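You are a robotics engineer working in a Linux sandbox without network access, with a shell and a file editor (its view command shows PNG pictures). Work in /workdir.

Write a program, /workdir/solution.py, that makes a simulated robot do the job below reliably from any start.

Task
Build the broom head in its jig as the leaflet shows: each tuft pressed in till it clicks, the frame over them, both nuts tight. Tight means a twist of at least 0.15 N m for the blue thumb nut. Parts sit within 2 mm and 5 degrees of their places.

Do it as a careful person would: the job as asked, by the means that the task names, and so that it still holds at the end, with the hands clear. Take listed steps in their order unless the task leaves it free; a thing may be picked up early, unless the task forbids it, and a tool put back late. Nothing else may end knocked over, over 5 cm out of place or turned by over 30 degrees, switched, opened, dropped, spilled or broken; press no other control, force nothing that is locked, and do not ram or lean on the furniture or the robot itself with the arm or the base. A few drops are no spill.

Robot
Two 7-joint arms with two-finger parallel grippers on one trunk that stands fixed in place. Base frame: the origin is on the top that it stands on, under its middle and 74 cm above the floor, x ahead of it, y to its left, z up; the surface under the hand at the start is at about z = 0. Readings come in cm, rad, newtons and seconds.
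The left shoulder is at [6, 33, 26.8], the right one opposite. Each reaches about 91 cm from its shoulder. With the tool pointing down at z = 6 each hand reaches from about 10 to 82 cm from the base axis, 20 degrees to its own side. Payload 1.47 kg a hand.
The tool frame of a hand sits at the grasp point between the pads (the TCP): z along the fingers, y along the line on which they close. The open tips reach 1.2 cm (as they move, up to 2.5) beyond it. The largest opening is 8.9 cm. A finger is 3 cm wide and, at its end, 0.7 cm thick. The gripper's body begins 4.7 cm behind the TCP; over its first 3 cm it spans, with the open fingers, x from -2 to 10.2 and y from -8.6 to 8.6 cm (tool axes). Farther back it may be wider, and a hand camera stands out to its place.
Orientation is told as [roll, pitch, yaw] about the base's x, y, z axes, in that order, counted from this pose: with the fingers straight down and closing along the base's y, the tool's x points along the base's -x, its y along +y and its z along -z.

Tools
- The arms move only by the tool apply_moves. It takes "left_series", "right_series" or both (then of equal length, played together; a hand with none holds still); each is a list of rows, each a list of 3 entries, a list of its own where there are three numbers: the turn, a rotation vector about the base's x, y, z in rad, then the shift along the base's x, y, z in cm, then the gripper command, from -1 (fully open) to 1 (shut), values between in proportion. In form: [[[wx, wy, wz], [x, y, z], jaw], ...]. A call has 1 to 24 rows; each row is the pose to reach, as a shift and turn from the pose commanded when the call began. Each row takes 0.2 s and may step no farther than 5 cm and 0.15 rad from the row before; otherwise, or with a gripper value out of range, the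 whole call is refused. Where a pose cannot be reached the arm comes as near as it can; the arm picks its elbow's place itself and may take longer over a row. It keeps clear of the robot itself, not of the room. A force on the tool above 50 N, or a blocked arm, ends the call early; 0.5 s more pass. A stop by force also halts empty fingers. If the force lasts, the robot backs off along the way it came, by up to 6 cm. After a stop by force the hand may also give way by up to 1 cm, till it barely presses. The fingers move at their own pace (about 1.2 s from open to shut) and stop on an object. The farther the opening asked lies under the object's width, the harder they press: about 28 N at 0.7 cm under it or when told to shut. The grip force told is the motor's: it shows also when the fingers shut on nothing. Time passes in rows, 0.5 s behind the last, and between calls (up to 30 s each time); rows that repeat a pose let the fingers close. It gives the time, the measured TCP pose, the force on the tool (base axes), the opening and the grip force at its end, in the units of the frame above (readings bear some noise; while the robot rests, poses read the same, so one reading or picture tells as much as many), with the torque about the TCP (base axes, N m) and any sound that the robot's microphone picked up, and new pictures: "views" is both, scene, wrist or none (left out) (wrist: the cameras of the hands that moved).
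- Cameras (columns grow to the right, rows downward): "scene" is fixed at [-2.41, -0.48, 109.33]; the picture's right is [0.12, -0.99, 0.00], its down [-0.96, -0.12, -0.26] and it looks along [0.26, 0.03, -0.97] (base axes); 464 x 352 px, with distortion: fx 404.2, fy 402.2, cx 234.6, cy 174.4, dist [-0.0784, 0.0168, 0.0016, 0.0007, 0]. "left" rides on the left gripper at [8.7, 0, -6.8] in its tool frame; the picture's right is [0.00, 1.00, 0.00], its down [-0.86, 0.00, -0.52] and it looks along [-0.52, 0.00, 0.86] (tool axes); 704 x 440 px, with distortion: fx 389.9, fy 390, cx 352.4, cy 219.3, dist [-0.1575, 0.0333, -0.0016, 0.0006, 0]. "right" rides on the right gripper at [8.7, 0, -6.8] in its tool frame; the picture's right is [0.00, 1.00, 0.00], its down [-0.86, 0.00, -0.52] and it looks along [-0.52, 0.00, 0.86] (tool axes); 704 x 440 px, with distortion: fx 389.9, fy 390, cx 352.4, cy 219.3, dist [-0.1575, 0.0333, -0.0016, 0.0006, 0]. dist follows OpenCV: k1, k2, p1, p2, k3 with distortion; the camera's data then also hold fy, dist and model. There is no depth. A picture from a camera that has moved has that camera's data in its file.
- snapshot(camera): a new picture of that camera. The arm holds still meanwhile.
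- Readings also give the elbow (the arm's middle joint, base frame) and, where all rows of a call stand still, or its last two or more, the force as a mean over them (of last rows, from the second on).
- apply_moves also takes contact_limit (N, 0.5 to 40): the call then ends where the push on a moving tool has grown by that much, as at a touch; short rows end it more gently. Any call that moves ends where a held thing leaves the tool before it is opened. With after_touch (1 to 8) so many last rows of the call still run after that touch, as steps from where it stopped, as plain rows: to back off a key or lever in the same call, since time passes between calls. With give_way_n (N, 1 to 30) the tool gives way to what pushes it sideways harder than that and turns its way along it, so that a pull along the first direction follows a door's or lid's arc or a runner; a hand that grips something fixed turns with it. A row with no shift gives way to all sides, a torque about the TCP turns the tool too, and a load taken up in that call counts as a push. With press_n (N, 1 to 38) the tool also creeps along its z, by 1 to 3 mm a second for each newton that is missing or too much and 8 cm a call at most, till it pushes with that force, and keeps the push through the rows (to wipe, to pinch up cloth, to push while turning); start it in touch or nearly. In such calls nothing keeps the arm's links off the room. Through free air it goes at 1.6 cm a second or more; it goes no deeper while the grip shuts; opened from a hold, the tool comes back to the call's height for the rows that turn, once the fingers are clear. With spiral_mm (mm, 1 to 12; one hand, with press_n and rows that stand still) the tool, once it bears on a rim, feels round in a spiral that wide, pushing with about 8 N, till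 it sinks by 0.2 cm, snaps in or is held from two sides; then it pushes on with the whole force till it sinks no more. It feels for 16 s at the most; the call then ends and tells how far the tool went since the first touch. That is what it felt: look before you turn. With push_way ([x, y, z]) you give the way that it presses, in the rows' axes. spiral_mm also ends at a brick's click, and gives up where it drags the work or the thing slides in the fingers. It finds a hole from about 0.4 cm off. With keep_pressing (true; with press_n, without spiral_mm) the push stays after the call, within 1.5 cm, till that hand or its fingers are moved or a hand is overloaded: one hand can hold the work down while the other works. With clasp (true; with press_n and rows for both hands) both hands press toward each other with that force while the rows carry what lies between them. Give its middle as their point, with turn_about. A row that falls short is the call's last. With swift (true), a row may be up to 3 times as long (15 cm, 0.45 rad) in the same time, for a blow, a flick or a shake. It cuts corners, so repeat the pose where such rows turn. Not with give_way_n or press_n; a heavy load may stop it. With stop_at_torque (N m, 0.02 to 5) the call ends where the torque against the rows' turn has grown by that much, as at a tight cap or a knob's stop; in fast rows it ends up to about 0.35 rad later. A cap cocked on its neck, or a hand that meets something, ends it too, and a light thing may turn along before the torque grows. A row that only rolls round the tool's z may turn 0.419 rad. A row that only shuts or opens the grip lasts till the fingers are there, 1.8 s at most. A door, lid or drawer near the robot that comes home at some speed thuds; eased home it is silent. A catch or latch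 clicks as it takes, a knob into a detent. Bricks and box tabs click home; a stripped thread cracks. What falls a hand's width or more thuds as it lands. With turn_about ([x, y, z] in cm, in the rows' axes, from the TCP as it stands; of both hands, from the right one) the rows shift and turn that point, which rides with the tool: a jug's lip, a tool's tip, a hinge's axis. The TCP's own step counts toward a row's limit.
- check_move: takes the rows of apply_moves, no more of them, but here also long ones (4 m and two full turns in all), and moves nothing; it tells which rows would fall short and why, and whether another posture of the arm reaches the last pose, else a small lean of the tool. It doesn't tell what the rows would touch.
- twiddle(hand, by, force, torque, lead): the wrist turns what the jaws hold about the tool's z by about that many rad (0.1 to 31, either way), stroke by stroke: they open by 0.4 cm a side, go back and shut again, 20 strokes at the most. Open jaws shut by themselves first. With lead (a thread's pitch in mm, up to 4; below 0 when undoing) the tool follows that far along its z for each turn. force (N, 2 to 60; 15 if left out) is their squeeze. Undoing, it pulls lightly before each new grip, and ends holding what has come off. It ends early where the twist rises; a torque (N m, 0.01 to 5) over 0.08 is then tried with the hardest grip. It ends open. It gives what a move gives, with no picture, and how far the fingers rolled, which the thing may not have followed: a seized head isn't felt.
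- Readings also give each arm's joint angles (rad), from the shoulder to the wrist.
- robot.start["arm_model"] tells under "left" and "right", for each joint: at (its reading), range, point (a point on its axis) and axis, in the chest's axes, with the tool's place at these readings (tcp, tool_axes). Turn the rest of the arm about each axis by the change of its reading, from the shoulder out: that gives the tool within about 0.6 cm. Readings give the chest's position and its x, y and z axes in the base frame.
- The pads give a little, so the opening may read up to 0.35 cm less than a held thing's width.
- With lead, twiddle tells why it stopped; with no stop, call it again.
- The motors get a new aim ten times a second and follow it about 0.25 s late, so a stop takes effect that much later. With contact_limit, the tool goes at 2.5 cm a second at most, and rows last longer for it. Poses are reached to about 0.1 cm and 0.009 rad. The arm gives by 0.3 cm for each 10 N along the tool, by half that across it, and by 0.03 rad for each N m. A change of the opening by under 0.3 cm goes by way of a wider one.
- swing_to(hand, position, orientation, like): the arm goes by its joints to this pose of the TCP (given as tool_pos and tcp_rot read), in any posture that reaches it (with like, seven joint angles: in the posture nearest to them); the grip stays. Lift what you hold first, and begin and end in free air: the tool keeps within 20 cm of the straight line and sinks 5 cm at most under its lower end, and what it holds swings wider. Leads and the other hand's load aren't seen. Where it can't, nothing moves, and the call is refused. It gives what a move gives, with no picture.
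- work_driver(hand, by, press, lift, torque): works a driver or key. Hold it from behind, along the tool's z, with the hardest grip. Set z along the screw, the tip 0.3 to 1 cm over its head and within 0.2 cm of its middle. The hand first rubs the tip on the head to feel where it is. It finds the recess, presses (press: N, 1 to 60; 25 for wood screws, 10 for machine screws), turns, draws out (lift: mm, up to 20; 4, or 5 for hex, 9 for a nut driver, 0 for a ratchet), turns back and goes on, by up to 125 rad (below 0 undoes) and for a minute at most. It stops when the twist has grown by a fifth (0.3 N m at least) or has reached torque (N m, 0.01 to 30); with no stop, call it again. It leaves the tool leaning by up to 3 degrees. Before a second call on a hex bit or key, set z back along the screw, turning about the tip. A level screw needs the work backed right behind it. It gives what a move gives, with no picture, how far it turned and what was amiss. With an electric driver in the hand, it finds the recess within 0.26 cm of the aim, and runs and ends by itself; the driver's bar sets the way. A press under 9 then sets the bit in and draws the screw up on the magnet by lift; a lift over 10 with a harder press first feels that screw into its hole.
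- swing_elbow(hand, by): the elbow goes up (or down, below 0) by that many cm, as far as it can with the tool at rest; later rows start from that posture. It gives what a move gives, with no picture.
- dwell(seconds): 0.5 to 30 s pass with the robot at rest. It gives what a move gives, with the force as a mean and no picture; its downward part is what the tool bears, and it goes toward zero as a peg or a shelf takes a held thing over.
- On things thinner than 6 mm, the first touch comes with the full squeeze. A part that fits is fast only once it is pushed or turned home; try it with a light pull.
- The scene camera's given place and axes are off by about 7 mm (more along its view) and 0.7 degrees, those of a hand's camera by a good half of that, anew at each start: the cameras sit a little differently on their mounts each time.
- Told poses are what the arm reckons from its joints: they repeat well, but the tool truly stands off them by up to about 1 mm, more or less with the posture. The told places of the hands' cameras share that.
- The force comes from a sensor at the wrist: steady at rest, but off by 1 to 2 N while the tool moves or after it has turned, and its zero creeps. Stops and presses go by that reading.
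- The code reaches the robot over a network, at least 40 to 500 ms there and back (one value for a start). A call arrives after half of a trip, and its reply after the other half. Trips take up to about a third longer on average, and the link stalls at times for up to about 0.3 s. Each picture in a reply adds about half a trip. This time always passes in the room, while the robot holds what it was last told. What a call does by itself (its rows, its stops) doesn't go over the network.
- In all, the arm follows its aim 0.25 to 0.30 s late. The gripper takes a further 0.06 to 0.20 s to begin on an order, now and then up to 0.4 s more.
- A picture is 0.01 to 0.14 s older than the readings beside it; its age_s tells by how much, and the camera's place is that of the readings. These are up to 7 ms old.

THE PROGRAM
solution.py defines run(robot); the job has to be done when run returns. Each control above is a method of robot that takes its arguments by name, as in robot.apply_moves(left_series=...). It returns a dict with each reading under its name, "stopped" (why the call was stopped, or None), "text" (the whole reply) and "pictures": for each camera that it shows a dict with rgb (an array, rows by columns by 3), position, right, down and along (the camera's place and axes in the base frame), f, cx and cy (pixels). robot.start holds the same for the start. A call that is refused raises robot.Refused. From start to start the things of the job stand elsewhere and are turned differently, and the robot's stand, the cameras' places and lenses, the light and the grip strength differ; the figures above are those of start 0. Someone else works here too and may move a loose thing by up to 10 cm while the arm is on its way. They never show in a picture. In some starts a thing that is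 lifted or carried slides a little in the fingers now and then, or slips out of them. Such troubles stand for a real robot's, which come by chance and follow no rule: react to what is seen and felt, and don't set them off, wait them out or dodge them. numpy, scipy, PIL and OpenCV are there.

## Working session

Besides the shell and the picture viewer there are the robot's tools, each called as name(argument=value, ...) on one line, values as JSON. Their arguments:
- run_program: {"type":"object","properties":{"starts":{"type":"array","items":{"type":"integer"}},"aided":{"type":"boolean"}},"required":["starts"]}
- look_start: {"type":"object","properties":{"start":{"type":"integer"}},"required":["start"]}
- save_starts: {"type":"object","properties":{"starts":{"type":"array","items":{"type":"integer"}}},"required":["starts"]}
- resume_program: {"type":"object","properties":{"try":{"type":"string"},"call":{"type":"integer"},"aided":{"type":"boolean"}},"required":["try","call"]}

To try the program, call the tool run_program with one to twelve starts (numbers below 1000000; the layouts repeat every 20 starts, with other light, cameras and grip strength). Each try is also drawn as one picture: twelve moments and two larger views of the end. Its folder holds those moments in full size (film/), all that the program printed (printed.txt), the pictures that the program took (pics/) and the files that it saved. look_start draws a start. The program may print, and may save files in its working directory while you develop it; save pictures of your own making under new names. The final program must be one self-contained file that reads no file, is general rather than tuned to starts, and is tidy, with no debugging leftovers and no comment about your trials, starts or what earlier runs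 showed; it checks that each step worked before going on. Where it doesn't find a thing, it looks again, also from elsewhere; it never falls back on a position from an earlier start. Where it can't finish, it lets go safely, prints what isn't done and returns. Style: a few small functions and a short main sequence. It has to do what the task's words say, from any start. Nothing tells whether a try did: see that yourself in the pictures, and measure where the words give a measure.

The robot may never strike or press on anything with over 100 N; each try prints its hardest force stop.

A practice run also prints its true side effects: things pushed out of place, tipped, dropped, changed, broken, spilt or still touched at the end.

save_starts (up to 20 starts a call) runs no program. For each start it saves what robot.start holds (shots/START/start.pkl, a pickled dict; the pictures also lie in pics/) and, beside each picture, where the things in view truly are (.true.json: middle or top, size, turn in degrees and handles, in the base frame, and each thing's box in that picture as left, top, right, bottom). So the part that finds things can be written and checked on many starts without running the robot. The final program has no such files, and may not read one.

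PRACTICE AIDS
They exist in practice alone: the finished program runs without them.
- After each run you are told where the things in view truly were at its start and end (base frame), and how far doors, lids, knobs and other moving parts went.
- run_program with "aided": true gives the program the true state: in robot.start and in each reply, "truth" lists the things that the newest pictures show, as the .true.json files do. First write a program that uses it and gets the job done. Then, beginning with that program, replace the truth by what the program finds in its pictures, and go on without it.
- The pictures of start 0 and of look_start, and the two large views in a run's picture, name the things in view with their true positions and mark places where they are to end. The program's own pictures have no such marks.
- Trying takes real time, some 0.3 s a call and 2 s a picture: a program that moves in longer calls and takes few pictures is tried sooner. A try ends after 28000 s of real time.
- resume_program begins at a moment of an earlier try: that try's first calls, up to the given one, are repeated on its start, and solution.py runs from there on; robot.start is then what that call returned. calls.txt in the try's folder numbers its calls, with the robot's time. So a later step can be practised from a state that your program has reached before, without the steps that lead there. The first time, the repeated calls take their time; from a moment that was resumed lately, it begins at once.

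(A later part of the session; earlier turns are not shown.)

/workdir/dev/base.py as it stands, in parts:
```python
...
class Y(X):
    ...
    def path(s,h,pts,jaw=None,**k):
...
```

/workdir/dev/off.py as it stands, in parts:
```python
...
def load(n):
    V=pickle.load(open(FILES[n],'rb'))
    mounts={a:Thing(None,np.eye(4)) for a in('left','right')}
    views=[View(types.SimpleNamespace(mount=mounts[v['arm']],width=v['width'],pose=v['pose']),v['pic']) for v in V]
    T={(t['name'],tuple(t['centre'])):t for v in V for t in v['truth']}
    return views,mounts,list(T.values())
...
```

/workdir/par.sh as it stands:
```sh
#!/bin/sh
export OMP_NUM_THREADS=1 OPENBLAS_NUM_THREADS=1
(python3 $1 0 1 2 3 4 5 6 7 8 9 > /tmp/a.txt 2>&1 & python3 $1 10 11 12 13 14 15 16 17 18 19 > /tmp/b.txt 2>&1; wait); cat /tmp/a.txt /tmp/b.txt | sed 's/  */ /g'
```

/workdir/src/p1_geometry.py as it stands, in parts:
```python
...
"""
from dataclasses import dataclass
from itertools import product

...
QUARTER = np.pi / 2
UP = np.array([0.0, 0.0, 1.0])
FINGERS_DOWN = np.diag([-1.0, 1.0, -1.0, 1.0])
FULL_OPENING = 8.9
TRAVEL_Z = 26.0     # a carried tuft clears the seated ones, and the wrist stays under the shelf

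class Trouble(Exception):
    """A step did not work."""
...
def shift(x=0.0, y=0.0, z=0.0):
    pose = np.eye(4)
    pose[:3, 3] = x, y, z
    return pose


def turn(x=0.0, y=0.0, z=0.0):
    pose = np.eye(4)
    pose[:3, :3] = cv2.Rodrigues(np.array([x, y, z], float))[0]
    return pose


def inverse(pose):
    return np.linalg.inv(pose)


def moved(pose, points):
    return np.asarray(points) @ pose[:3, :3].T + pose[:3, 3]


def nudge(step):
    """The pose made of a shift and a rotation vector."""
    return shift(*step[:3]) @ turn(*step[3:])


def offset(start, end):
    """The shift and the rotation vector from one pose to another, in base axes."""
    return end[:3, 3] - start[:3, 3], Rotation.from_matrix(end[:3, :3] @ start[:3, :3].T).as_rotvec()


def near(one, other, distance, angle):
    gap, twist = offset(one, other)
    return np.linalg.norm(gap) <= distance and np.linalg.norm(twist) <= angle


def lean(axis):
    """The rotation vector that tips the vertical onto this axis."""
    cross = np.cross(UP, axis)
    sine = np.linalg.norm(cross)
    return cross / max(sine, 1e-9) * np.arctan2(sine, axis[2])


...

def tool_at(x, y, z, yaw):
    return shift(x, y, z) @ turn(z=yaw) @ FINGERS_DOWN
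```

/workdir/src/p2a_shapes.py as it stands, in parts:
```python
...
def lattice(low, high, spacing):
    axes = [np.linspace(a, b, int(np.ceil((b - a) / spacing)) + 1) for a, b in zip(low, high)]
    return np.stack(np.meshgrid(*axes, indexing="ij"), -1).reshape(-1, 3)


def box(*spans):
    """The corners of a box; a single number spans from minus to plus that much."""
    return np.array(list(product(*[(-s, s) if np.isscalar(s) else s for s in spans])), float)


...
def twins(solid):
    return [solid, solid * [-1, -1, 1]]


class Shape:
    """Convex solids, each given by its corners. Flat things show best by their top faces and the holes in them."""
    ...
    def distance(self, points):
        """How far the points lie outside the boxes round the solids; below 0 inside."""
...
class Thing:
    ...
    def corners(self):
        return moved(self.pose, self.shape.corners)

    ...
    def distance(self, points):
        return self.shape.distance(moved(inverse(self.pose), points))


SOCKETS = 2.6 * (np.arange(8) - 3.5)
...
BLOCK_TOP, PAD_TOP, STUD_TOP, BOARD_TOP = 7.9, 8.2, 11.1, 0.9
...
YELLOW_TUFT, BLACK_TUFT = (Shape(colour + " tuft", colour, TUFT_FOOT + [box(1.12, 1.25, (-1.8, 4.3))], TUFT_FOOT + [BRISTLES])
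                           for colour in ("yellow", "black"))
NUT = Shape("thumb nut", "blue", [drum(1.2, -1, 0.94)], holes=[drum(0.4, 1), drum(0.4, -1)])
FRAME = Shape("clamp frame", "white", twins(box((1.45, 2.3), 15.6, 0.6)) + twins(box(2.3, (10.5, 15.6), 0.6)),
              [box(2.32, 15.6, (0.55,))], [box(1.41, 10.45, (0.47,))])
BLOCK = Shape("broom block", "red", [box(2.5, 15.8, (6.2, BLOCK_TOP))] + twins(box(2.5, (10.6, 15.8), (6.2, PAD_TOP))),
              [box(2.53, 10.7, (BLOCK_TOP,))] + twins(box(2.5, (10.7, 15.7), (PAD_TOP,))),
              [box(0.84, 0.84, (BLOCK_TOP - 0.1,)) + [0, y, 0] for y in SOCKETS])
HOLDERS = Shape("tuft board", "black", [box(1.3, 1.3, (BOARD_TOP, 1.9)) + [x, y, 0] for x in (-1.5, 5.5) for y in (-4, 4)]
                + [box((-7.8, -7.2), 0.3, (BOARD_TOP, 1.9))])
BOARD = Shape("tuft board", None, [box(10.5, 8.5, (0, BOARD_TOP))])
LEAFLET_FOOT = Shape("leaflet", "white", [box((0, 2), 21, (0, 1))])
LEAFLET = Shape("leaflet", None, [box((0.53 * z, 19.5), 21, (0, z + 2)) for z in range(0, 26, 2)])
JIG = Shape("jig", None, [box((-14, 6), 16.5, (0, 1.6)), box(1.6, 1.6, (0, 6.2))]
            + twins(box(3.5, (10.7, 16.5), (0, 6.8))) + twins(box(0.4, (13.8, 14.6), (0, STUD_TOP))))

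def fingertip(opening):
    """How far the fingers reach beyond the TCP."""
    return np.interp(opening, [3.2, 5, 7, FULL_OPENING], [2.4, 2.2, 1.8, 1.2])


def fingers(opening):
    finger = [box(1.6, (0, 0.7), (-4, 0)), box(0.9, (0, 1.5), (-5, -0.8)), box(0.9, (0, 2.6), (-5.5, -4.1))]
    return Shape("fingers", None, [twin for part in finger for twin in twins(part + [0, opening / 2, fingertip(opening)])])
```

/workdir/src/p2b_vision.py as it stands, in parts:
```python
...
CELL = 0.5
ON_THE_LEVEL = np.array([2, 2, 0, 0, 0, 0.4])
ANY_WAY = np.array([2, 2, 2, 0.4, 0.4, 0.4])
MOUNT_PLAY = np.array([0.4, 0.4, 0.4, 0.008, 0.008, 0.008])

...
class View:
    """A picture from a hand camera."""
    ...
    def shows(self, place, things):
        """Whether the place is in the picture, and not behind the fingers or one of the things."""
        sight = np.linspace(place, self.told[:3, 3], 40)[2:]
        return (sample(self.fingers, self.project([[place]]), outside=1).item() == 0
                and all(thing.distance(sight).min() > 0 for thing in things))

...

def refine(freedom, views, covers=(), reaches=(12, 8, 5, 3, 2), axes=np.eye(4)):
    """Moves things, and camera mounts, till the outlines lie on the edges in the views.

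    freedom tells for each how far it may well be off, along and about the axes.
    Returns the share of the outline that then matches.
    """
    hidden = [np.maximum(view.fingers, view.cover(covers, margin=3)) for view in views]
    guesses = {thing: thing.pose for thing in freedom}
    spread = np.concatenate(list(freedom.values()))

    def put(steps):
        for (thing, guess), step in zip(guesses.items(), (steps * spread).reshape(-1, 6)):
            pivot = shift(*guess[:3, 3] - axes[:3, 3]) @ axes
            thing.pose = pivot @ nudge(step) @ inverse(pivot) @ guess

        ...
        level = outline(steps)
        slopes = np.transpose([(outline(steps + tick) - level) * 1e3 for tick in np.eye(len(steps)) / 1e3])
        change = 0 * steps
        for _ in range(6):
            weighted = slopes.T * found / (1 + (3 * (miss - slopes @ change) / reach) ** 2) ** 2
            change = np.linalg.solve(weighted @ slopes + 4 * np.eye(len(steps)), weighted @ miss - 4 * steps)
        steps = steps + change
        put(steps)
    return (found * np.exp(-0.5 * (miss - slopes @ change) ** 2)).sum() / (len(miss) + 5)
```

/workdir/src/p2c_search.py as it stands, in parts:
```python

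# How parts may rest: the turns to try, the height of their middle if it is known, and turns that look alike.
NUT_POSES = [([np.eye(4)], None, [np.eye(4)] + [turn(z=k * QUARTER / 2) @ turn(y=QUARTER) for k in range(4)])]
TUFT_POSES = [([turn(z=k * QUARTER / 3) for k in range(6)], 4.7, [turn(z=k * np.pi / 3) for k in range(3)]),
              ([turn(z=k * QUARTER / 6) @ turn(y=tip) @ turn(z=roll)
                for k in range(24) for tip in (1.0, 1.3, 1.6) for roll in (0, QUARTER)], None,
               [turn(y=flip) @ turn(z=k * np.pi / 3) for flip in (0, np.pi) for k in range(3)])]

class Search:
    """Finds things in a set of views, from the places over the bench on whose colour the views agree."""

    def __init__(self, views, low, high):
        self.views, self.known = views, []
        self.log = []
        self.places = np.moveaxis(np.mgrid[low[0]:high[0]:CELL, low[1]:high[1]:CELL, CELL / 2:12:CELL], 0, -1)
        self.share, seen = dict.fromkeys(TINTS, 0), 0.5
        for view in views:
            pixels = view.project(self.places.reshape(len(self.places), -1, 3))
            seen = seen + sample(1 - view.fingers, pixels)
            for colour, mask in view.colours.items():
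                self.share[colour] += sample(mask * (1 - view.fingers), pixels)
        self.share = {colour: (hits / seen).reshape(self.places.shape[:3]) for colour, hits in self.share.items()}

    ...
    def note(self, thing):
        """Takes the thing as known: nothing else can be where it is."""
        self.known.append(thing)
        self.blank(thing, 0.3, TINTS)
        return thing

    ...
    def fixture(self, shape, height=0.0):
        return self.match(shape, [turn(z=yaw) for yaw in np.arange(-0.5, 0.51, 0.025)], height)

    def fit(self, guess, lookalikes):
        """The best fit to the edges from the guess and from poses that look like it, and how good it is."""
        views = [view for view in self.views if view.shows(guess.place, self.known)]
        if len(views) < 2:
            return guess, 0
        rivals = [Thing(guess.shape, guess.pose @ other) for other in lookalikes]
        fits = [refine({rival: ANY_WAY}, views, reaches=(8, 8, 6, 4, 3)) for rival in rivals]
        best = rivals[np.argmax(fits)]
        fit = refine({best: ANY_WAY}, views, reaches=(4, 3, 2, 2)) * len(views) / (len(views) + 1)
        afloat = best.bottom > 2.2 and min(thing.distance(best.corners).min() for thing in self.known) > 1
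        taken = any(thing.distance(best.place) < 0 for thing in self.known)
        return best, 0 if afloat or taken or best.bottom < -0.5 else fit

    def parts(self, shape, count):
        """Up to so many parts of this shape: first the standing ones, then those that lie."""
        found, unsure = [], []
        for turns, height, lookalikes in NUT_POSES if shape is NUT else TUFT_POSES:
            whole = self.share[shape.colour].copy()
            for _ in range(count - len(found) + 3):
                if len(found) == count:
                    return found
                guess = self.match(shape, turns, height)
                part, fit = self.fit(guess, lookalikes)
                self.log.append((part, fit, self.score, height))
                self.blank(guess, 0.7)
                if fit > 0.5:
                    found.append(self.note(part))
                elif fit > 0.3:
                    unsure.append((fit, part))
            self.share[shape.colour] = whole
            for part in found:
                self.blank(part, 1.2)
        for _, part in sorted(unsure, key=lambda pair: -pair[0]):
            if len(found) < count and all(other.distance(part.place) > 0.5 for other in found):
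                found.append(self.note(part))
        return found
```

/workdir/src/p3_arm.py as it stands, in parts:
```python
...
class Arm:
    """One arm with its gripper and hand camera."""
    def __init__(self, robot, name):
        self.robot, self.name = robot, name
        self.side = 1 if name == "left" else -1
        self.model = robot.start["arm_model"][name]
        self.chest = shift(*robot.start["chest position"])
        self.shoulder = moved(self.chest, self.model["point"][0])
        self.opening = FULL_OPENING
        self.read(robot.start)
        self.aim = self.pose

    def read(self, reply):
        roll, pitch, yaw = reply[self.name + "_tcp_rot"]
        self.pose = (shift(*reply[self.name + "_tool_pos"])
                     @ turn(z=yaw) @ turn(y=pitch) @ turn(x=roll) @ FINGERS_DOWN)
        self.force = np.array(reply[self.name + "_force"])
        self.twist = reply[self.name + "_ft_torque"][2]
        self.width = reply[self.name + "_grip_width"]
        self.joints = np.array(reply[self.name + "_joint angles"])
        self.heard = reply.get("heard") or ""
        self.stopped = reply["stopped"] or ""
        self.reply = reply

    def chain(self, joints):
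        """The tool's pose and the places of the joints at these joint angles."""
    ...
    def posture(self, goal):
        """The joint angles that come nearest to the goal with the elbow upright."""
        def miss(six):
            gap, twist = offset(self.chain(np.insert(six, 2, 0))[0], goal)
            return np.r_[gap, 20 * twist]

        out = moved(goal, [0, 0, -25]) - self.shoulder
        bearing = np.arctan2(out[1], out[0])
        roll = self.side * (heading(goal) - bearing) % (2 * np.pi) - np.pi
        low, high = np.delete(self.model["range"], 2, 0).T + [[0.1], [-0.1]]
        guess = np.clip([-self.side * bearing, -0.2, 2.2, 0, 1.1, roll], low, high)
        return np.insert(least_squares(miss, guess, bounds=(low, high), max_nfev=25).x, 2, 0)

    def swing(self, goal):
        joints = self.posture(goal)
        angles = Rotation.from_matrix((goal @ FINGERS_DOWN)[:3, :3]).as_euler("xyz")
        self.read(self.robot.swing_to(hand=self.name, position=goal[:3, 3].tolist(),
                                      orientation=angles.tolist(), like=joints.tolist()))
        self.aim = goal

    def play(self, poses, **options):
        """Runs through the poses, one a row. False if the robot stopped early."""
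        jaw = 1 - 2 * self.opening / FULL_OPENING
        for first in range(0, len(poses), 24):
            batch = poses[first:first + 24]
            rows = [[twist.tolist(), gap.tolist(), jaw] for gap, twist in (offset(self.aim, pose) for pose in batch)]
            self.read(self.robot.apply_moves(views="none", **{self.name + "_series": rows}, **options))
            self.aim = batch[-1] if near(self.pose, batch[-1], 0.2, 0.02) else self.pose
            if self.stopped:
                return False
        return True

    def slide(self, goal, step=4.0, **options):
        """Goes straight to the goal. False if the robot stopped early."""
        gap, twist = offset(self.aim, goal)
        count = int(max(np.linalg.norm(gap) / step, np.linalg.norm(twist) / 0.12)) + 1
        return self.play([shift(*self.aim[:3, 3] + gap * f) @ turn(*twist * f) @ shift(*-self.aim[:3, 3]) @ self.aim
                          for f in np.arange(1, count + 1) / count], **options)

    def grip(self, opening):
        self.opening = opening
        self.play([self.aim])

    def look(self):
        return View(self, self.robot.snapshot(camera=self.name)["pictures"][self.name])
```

```bash
cd /workdir
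python3 - <<'E'
p='src/p1_geometry.py'; s=open(p).read()
s=s.replace("TRAVEL_Z = 26.0","TRAVEL_Z = 27.0")
s=s.replace('''def tool_at(x, y, z, yaw):''','''def turned(pose, twist):
    """The pose after a turn on the spot, about base axes."""
    return shift(*pose[:3, 3]) @ turn(*twist) @ shift(*-pose[:3, 3]) @ pose


def upright(pose):
    return turned(pose, -lean(pose[:3, 2]))


def raised(pose, height=TRAVEL_Z):
    return shift(z=max(0, height - pose[2, 3])) @ pose


def tool_at(x, y, z, yaw):''')
open(p,'w').write(s)

p='src/p2a_shapes.py'; s=open(p).read()
s=s.replace('''

def fingertip''','''# The bench top, the walls, the shelf and the washing tub, as they lie round the jig.
ROOM = Shape("room", None, [box(200, 200, (-9, 0)), box((34, 60), 200, 200), box(200, (-90, -69), 200),
                            box((1, 60), 200, (65, 200)), box((-12.5, 13.5), (48.5, 77.5), (0, 7))])
ROBOT = Shape("robot", None, [box((-9, 5), 5, (0, 100))] + twins(box((1, 11), (28, 38), (0, 34)))
              + twins(box((-0.5, 12.5), (26.5, 39.5), (0, 1.5))))
RESTING_HAND = Shape("resting hand", None, [box(10, 10, (-34, 2))])


def fingertip''')
s+='''

@cache
def hand_points(opening):
    """Points that fill the gripper with its links, camera and wrist, in the tool frame."""
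    body = [box(3.2, 5.8, (-8, -4.4)), box(4.4, 5.8, (-16, -8)), box((3, 11.8), 2.6, (-10.5, -5.6)), box(5, 5, (-30, -16))]
    links = twins(box(1.2, (4, opening / 2 + 4), (-5, -2.6))) + twins(box(1.2, (5, opening / 2 + 5.6), (-11, -3.8)))
    low_tips = [solid + [0, 0, fingertip(opening - 2) - fingertip(opening)] for solid in fingers(opening).solids]
    return np.vstack([lattice(solid.min(0), solid.max(0), spacing)
                      for solids, spacing in ((low_tips, 0.8), (links, 1.5), (body, 2.5)) for solid in solids])
'''
open(p,'w').write(s)

p='src/p2b_vision.py'; s=open(p).read()
s=s.replace("reaches=(12, 8, 5, 3, 2), axes=np.eye(4)):","reaches=(12, 8, 5, 3, 2), pivot=None):")
s=s.replace('''            pivot = shift(*guess[:3, 3] - axes[:3, 3]) @ axes
            thing.pose = pivot @ nudge(step) @ inverse(pivot) @ guess''','''            axes = shift(*guess[:3, 3]) if pivot is None else pivot
            thing.pose = axes @ nudge(step) @ inverse(axes) @ guess''')
s=s.replace("along and about the axes.","along and about the base's or the pivot's axes.")
s=s.replace("np.exp(-0.5 * (miss - slopes @ change) ** 2)","np.exp(-2 * ((miss - slopes @ change) / reach) ** 2)")
s=s.replace("MOUNT_PLAY =","IN_THE_HAND = np.array([0.3, 0.2, 0.05, 0.01, 0.1, 0.01])\nMOUNT_PLAY =")
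open(p,'w').write(s)

p='src/p2c_search.py'; s=open(p).read()
a=s.index('# How parts'); b=s.index('class Search')
s=s[:a]+'''def spins(count, span=np.pi):
    return [turn(z=span * k / count) for k in range(count)]


def attitudes(shape):
    """How a part may rest: the turns to try, the height of its middle where known, and turns that look alike."""
    if shape is NUT:
        return [(spins(1), None, spins(1) + [spin @ turn(y=QUARTER) for spin in spins(4)])]
    if shape is FRAME:
        return [(spins(60), FRAME_REST, spins(1)),
                ([spin @ turn(x=tip) for spin in spins(48) for tip in np.arange(-6, 7) * 0.07], None,
                 [turn(y=roll) for roll in np.arange(4) * QUARTER / 2])]
    return [(spins(6), 4.7, spins(4)),
            ([spin @ turn(y=tip) @ roll for spin in spins(24, 2 * np.pi) for tip in (0.7, 1, 1.3, 1.6, 1.9) for roll in spins(2)],
             None, [flip @ roll for flip in (turn(), turn(y=np.pi)) for roll in spins(4)])]


def come_to_rest(part):
    """Rounds a fitted pose: right side up where both sides are alike, and flat where it all but is."""
    if part.shape in (NUT, FRAME) and part.pose[2, 2] < 0:
        part.pose = part.pose @ turn(y=np.pi)
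    if part.shape is NUT:
        part.pose = part.pose @ turn(z=np.arctan2(part.pose[2, 1], part.pose[2, 0]))
    flat = Thing(part.shape, upright(part.pose))
    if abs(flat.corners - part.corners).max() < 0.3:
        part.pose = flat.pose
        for support in (0, BOARD_TOP, FRAME_REST - 0.6):
            if abs(part.bottom - support) < 0.35:
                part.pose = shift(z=support - part.bottom) @ part.pose
    return part


'''+s[b:]
s=s.replace("NUT_POSES if shape is NUT else TUFT_POSES","attitudes(shape)").replace("CELL / 2:12:CELL","CELL / 2:17:CELL")
s=s.replace("        return best, 0 if afloat or taken or best.bottom < -0.5 else fit","        return come_to_rest(best), 0 if afloat or taken or best.bottom < -0.5 else fit")
s=s.replace("taken = any(thing.distance(best.place) < 0 for thing in self.known)","taken = best.shape is not FRAME and any(thing.distance(best.place) < 0 for thing in self.known)")
s=s.replace("views = [view for view in self.views if view.shows(guess.place, self.known)]","views = [view for view in self.views if view.shows(guess.place, [] if guess.shape is FRAME else self.known)]")
open(p,'w').write(s)

p='src/p1_geometry.py'; s=open(p).read()
s=s.replace("from itertools import product","from functools import cache\nfrom itertools import product").replace("from dataclasses","from contextlib import suppress\nfrom dataclasses")
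open(p,'w').write(s)

p='src/p3_arm.py'; s=open(p).read()
s=s.replace('''        self.opening = FULL_OPENING
        self.read(robot.start)
        self.aim = self.pose
''','''        self.rest = tool_at(35, 38 * self.side, TRAVEL_Z, 1.9 * self.side)
        self.mount = Thing(None, np.eye(4))     # how the camera sits off its told place
        self.opening = FULL_OPENING
        self.clicks = 0
        self.read(robot.start)
''')
s=s.replace('''        self.heard = reply.get("heard") or ""
''','''        self.clicks += (reply.get("heard") or "").count("snap")
''').replace("        self.reply = reply\n",'''
    def order(self, control, **arguments):
        """Runs one of the robot's controls. False if it stopped early."""
        try:
            self.read(control(**arguments))
        except self.robot.Refused as refusal:
            raise Trouble(f"the {self.name} arm refused a move: {refusal}") from None
        return not self.stopped
''')
s=s.replace("+ [[0.1], [-0.1]]","+ [[0.05], [-0.05]]")
s=s[:s.index('    def swing(')]+'''    def play(self, poses, **options):
        """Runs through the poses, one a row. False if the robot stopped early."""
        jaw = 1 - 2 * self.opening / FULL_OPENING
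        for first in range(0, len(poses), 24):
            steps = [offset(self.pose, pose) for pose in poses[first:first + 24]]
            options[self.name + "_series"] = [[twist.tolist(), gap.tolist(), jaw] for gap, twist in steps]
            if not self.order(self.robot.apply_moves, views="none", **options):
                return False
        return True

    def line(self, goal, step=4.0, angle=0.13):
        gap, twist = offset(self.pose, goal)
        count = int(max(np.linalg.norm(gap) / step, np.linalg.norm(twist) / angle)) + 1
        return [shift(*gap * share) @ turned(self.pose, twist * share) for share in np.arange(1, count + 1) / count]

    def slide(self, goal, step=4.0, **options):
        if not self.play(self.line(goal, step), **options):
            raise Trouble(f"the {self.name} hand was {self.stopped}")

    def settle(self, goal):
        for _ in range(3):
            if not near(self.pose, goal, 0.025, 0.003):
                self.slide(goal, step=1.0)

    def travel(self, goal, height=TRAVEL_Z):
        """Goes up, over and down to the goal."""
        if abs(self.pose[2, 3] - height) > 2:
            self.slide(shift(z=height - self.pose[2, 3]) @ self.pose)
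        over = raised(goal, height)
        angles = Rotation.from_matrix((over @ FINGERS_DOWN)[:3, :3]).as_euler("xyz")
        if self.order(self.robot.swing_to, hand=self.name, position=over[:3, 3].tolist(),
                      orientation=angles.tolist(), like=self.posture(over).tolist()):
            self.slide(goal, step=2.5)
        if self.stopped or not near(self.pose, goal, 0.6, 0.04):
            raise Trouble(f"the {self.name} hand did not get there. {self.stopped}")

    def touch_down(self, depth, force, step=0.1):
        """Sinks slowly by so much, or till it bears on something with that force."""
        self.play(self.line(shift(z=-depth) @ self.pose, step), contact_limit=force)

    def grip(self, opening):
        self.opening = opening
        self.play([self.pose])

    def look(self):
        return View(self, self.robot.snapshot(camera=self.name)["pictures"][self.name])
'''
open(p,'w').write(s)
E
cat > src/p4_bench.py <<'E'


# ---------------------------------------------------------------- the bench

# Where a hand looks from: x and y from the block, and the yaw in degrees; mirrored for the right hand.
LOOKOUTS = [(-14, 0, 0), (-4, -6, 90), (5, 0, 180), (-4, 10, 270), (4, 42, 255), (8, 30, 180), (-2, 22, 100), (-8, 26, 45)]
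KIT = {FRAME: 1, YELLOW_TUFT: 4, BLACK_TUFT: 4, NUT: 2}


class Bench:
    """The two arms and all that they have seen."""

    def __init__(self, robot):
        self.arms = [Arm(robot, "left"), Arm(robot, "right")]
        self.block = None
        self.room = [Thing(ROBOT, np.eye(4))]
        self.fixtures, self.loose = [], []
        self.mounted = []       # with poses in the block's frame
        self.views, self.surveys, self.tried = [], 0, []

    def on_block(self, seat):
        return Thing(seat.shape, self.block.pose @ seat.pose)

    def things(self):
        head = [self.block, Thing(JIG, self.block.pose), *map(self.on_block, self.mounted)]
        return self.room + head + self.fixtures + self.loose

    def bring(self, arm, goal):
        for other in self.arms:
            if other is not arm and not near(other.pose, other.rest, 1, 0.1):
                other.travel(other.rest)
        arm.travel(goal)

    def reaches(self, arm, goal):
        """Whether the arm gets down to the goal with its links clear of the room and of the other arm."""
        wrist = moved(goal, [0, 0, -25]) - arm.shoulder
        if np.linalg.norm(wrist) < 19 or np.linalg.norm(wrist[:2]) > 66:
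            return False
        blocks = self.room + [Thing(RESTING_HAND, other.rest) for other in self.arms if other is not arm]
        for pose in goal, raised(goal):
            reached, joints = arm.chain(arm.posture(pose))
            forearm = np.vstack([joints[2:], np.linspace(joints[3], joints[4], 8)])
            if not near(reached, pose, 0.05, 0.005) or min(thing.distance(forearm).min() for thing in blocks) < 6.5:
                return False
        return True

    def look_round(self, arm, lookouts):
        views = []
        for x, y, yaw in lookouts:
            goal = tool_at(*self.block.place[:2] + [x, arm.side * y], TRAVEL_Z + 1, arm.side * np.radians(yaw))
            if self.reaches(arm, goal):
                self.bring(arm, goal)
                arm.grip(FULL_OPENING)
                views.append(arm.look())
        return views

    def find_block(self):
        for arm, y in product(self.arms, (2, 20)):
            with suppress(Trouble):
                self.bring(arm, tool_at(26, arm.side * y, TRAVEL_Z, 0))
                view = arm.look()
                block = Search([view], (10, -45), (65, 45)).fixture(BLOCK)
                if refine({block: ANY_WAY}, [view], reaches=(20, 14, 10, 6, 4)) > 0.3:
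                    return Thing(BLOCK, shift(*block.place[:2]))
        raise Trouble("the broom block is nowhere to be seen")

    def track_head(self, views, held=()):
        """Brings the head's place up to date, by the block or, once that is covered, by the frame."""
        head = list(map(self.on_block, self.mounted))
        marker = next((thing for thing in head if thing.shape is FRAME), Thing(BLOCK, self.block.pose))
        seat = inverse(self.block.pose) @ marker.pose
        covers = [*held, *(thing for thing in head if thing is not marker)]
        if refine({marker: ON_THE_LEVEL / 8}, views, covers, reaches=(12, 8, 5, 3, 3)) < 0.3:
            raise Trouble("the broom head is not where it was")
        self.block.pose = marker.pose @ inverse(seat)

    def calibrate(self, search):
        """Finds the empty block and, from how it and the frame show from all sides, how the cameras sit."""
        self.block = search.fixture(BLOCK)
        freedom = {self.block: ON_THE_LEVEL, search.fixture(FRAME, FRAME_REST): ON_THE_LEVEL}
        freedom.update({arm.mount: MOUNT_PLAY for arm in self.arms})
        if refine(freedom, self.views, reaches=(20, 14, 10, 6, 4, 3, 2)) < 0.3:
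            raise Trouble("the broom block does not show clearly")

    def survey(self):
        """Looks the bench over with both hands, each time from other places, and finds all that is on it."""
        if self.block is None:
            self.block = self.find_block()
            self.room.append(Thing(ROOM, self.block.pose))
            for arm in self.arms:
                out = np.clip(arm.side * self.block.place[1] + 55, 38, 58)
                arm.rest = tool_at(50 - 0.4 * out, arm.side * out, TRAVEL_Z, 2 * arm.side)
        elsewhere = np.array([2, 5, 30]) * (0, 1, -1, 2)[self.surveys % 4]
        self.surveys += 1
        self.views = [view for arm in self.arms for view in self.look_round(arm, LOOKOUTS + elsewhere)]
        area = (0, self.block.place[1] - 69), self.block.place[:2] + [34, 62]
        if self.mounted:
            self.track_head(self.views)
        else:
            self.calibrate(Search(self.views, *area))

        search, self.fixtures, self.loose = Search(self.views, *area), [], []
        for thing in self.things():
            search.note(thing)
        self.fixtures.append(search.note(Thing(LEAFLET, search.fixture(LEAFLET_FOOT).pose)))
        for _ in range(2):
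            holders = search.fixture(HOLDERS)
            refine({holders: ON_THE_LEVEL}, self.views, reaches=(6, 4, 2))
            self.fixtures += [search.note(holders), Thing(BOARD, holders.pose)]
        for shape, count in KIT.items():
            self.loose += search.parts(shape, count - sum(seat.shape is shape for seat in self.mounted))

    def height_over(self, seat, views):
        """How far over its seat the views show a part; None if they show none there."""
        place = self.on_block(seat)
        others = [self.on_block(other) for other in self.mounted if other is not seat]
        covers = others if seat.shape is FRAME else [thing for thing in others if thing.shape is seat.shape]
        views = [view for view in views if seat.shape is FRAME or view.shows(place.place, others)]
        part = Thing(seat.shape, shift(z=0.4) @ place.pose)
        if views and refine({part: ANY_WAY}, views, covers) > 0.4:
            gap = part.place - place.place
            return gap[2] if np.linalg.norm(gap[:2]) < 0.4 else None
        return None
E
cat > src/p5_plan.py <<'E'


# ---------------------------------------------------------------- grasp planning

@dataclass
class Grasp:
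    part: Thing
    hold: np.ndarray            # the tool's pose in the part's frame
    width: float
    effort: float
    opening: float = 0.0
    arm: Arm = None
    spot: np.ndarray = None     # where the part is to be set down, if it can't be mounted from this grasp


def mounting_grasps(part):
    """Grasps from straight above. On a tuft the fingers sit off its middle, to stay clear of its neighbour."""
    if part.pose[2, 2] < 0.8:
        return []
    if part.shape is NUT:
        return [Grasp(part, spin @ tool_at(0, 0, height, 0), 2.4, effort)
                for spin in spins(16, 2 * np.pi) for height, effort in ((1.75, 0), (2.6, 2))]
    hold, width = (tool_at(0, 0, 1.9, QUARTER), 4.6) if part.shape is FRAME else (tool_at(-0.6, 0, 3.8, 0), 2.45)
    return [Grasp(part, spin @ hold, width, 0) for spin in spins(2, 2 * np.pi)]


def slanting_grasps(part):
    """Grasps on any two opposite faces with the hand at a slant, by the middle or by a corner of the pads."""
    if part.shape is NUT:
        point, faces = part.place, [(spin[:3, 1], 2.4) for spin in spins(16, 2 * np.pi)] + [(UP, 2.0), (-UP, 2.0)]
    elif part.shape is FRAME:
        return
    else:
        point, faces = moved(part.pose, [0, 0, 3.2]), zip((spin[:3, 1] for spin in spins(4, 2 * np.pi)), [2.45, 2.25] * 2)
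    for normal, width in faces:
        across = part.pose[:3, :3] @ normal
        if abs(across[2]) > 0.75:
            continue
        level = tool_at(*point, np.arctan2(-across[0], across[1])) @ turn(x=-np.arcsin(across[2]))
        for slant, inset in product(np.radians(np.arange(-60, 61, 15)), (1.6, 0.7, 0.5, 0.2)):
            tool = level @ turn(y=slant) @ shift(np.sign(slant) * (1.6 - inset), 0, inset - fingertip(width))
            yield Grasp(part, inverse(part.pose) @ tool, width, 2 * slant ** 2 + 1.2 / inset + 6 * abs(across[2]))


def crowding(bench, grasp, tool):
    """How near the open hand comes to other things; infinite if it would touch one."""
    points = moved(tool, hand_points(grasp.opening))
    gaps = np.array([thing.distance(points).min() for thing in bench.things()
                     if thing is not grasp.part and thing.distance(points[::20]).min() < 6])
    return (0.4 / gaps).sum() if (gaps > 0.12).all() else np.inf


def free_spots(bench, part):
    """Level places on the bench or on a board, the roomiest first."""
    spots = lattice([16, bench.block.place[1] - 48, 0], [bench.block.place[0] + 16, bench.block.place[1] + 48, 0], 2)
    room = np.full(len(spots), 6.0)
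    for thing in bench.things():
        if thing.shape is BOARD:
            inside = (thing.shape.corners.max(0) - abs(moved(inverse(thing.pose), spots)))[:, :2].min(1)
            spots[inside > 0, 2] = BOARD_TOP
            room = np.minimum(room, 1.5 * abs(inside))
        elif thing is not part:
            sides = Thing(Shape("", None, [solid * [1, 1, 0] for solid in thing.shape.solids if solid[:, 2].min() <= 0 < solid[:, 2].max()]), thing.pose) if thing.shape is ROOM else thing
            room = np.minimum(room, sides.distance(spots * [1, 1, 0] + UP))
    return [spots[index] for index in np.argsort(-room, kind="stable") if room[index] > 2.5]


def find_spot(bench, grasp, attitude):
    """A pose in the clear in which the hand can set the part down in this attitude, or None."""
    shape, arm = grasp.part.shape, grasp.arm
    attitude = shift(*-attitude[:3, 3]) @ attitude
    attitude = shift(z=-Thing(shape, attitude).bottom) @ attitude
    if moved(attitude @ grasp.hold, hand_points(grasp.opening))[:, 2].min() < 0.12:
        return None
    spots = [spot for spot in free_spots(bench, grasp.part) if 27 < np.linalg.norm((spot - arm.shoulder)[:2]) < 52]
    poses = [shift(*spot) @ spin @ attitude for spot in spots[:60:4] for spin in spins(8, 2 * np.pi)]
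    efforts = [crowding(bench, grasp, pose @ grasp.hold) + index / 200 + 0.01 * np.linalg.norm(pose[:3, 3] - grasp.part.place)
               for index, pose in enumerate(poses)]
    return next((poses[index] for index in np.argsort(efforts)[:30]
                 if efforts[index] < np.inf and bench.reaches(arm, poses[index] @ grasp.hold)), None)


def workable(bench, grasps):
    """The grasps that a hand can take, the easiest first. Those that were tried before come late."""
    options = []
    for grasp, room in product(grasps, (1.8, 0.9)):
        tool = grasp.part.pose @ grasp.hold
        grasp = replace(grasp, opening=grasp.width + room)
        effort = grasp.effort + 1.5 / room + crowding(bench, grasp, tool)
        for arm in bench.arms:
            stretch = abs(np.linalg.norm(moved(tool, [0, 0, -25]) - arm.shoulder) - 38) / 15
            repeats = sum(arm is other and near(tool, pose, 1, 0.3) for other, pose in bench.tried)
            options.append(replace(grasp, arm=arm, effort=effort + stretch + 3 * repeats))
    for grasp in sorted(options, key=lambda option: option.effort):
        if grasp.effort < np.inf and bench.reaches(grasp.arm, grasp.part.pose @ grasp.hold):
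            yield grasp


def plan_grasp(bench, shape):
    """A grasp to mount a part from; failing that, one to stand it up in the clear, or just to get it there."""
    parts = [part for part in bench.loose if part.shape is shape]
    for grasp in workable(bench, [grasp for part in parts for grasp in mounting_grasps(part)]):
        if grasp.effort < 7 or shape is FRAME:
            return grasp
    slanting = [grasp for part in parts for grasp in slanting_grasps(part)]
    righting = [grasp for grasp in slanting if grasp.hold[2, 2] < -0.45 or shape is NUT and grasp.hold[2, 2] > 0.45]
    for grasps in righting, slanting:
        for grasp in islice(workable(bench, grasps), 40):
            standing = turn(y=np.pi * (grasp.hold[2, 2] > 0))
            grasp.spot = find_spot(bench, grasp, standing if grasps is righting else grasp.part.pose)
            if grasp.spot is not None:
                return grasp
    raise Trouble(f"no {shape.name} is in sight and in reach")
E
sed -i 's/from dataclasses import dataclass/from dataclasses import dataclass, replace/; s/from itertools import product/from itertools import islice, product/' src/p1_geometry.py
cat > dev/t9.py <<'E'
exec(open('/workdir/dev/off.py').read())
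import os
def bench_for(n,fresh=False):
    class R: start=pickle.load(open(f'/workdir/shots/{n}/start.pkl','rb'))
    b=Bench(R); views,mounts,T=load(n)
    for a in b.arms: a.mount=mounts[a.name]
    b.bring=lambda *a:None
    b.arms[0].look=lambda: views[0]
    b.look_round=lambda arm,l:[v for v in views if v.mount is arm.mount]
    f=f'/tmp/bench{n}.pkl'; N={k:v for k,v in globals().items() if isinstance(v,Shape)}; I={v:k for k,v in N.items()}
    if fresh or not os.path.exists(f):
        b.survey(); pickle.dump(([[(I[t.shape],t.pose) for t in L] for L in(b.room,b.fixtures,b.loose,[b.block])],[a.rest for a in b.arms],[a.mount.pose for a in b.arms]),open(f,'wb'))
    else:
        L,r,m=pickle.load(open(f,'rb')); b.room,b.fixtures,b.loose,(b.block,)=[[Thing(N[k],p) for k,p in l] for l in L]
        for a,x,y in zip(b.arms,r,m): a.rest=x; a.mount.pose=y
    return b,T
if __name__=='__main__':
  for n in map(int,sys.argv[1:]):
    t0=time.time(); b,T=bench_for(n); print('==',n,len(b.loose),b.room[1].place[:2]-b.block.place[:2],'%.0fs'%(time.time()-t0),end=' '); M=[]
    for k,sh in enumerate([YELLOW_TUFT]*4+[BLACK_TUFT]*4+[FRAME,NUT,NUT]):
        for _ in range(3):
            t0=time.time()
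            try: g=plan_grasp(b,sh)
            except Trouble as e: M.append(('  FAIL',e,[(p.place,p.pose[:3,2]) for p in b.loose if p.shape is sh])); break
            tool=g.part.pose@g.hold
            if g.spot is None: print('%s%.1f'%(g.arm.name[0],g.effort),end=' '); b.loose.remove(g.part); break
            M.append(('  ',sh.colour,g.arm.name[0],np.round(g.part.place),'tilt %.0f tool %.0f>%.0f cam %.1f e %.1f'%(*np.degrees(np.arccos(np.clip([g.part.pose[2,2],-tool[2,2],-(g.spot@g.hold)[2,2]],-1,1))),tool[2,0],g.effort),np.round(g.spot[:3,3]),'%.0fs'%(time.time()-t0)))
            g.part.pose=g.spot; come_to_rest(g.part)
        if k<8: b.mounted.append(Thing(sh,shift(0,SOCKETS[[3,4,2,5,1,0,6,7][k]],11.2)@turn(z=QUARTER)))
    print()
    for m in M: print(*m)
E
./par.sh dev/t9.py
```

```text
Traceback (most recent call last):
 File "/workdir/dev/t9.py", line 19, in <module>
 t0=time.time(); b,T=bench_for(n); print('==',n,len(b.loose),b.room[1].place[:2]-b.block.place[:2],'%.0fs'%(time.time()-t0),end=' '); M=[]
 ~~~~~~~~~^^^
 File "/workdir/dev/t9.py", line 12, in bench_for
 b.survey(); pickle.dump(([[(I[t.shape],t.pose) for t in L] for L in(b.room,b.fixtures,b.loose,[b.block])],[a.rest for a in b.arms],[a.mount.pose for a in b.arms]),open(f,'wb'))
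 ~~~~~~~~^^
 File "<string>", line 672, in survey
 File "<string>", line 652, in calibrate
NameError: name 'FRAME_REST' is not defined
Traceback (most recent call last):
 File "/workdir/dev/t9.py", line 19, in <module>
 t0=time.time(); b,T=bench_for(n); print('==',n,len(b.loose),b.room[1].place[:2]-b.block.place[:2],'%.0fs'%(time.time()-t0),end=' '); M=[]
 ~~~~~~~~~^^^
 File "/workdir/dev/t9.py", line 12, in bench_for
 b.survey(); pickle.dump(([[(I[t.shape],t.pose) for t in L] for L in(b.room,b.fixtures,b.loose,[b.block])],[a.rest for a in b.arms],[a.mount.pose for a in b.arms]),open(f,'wb'))
 ~~~~~~~~^^
 File "<string>", line 672, in survey
 File "<string>", line 652, in calibrate
NameError: name 'FRAME_REST' is not defined
```

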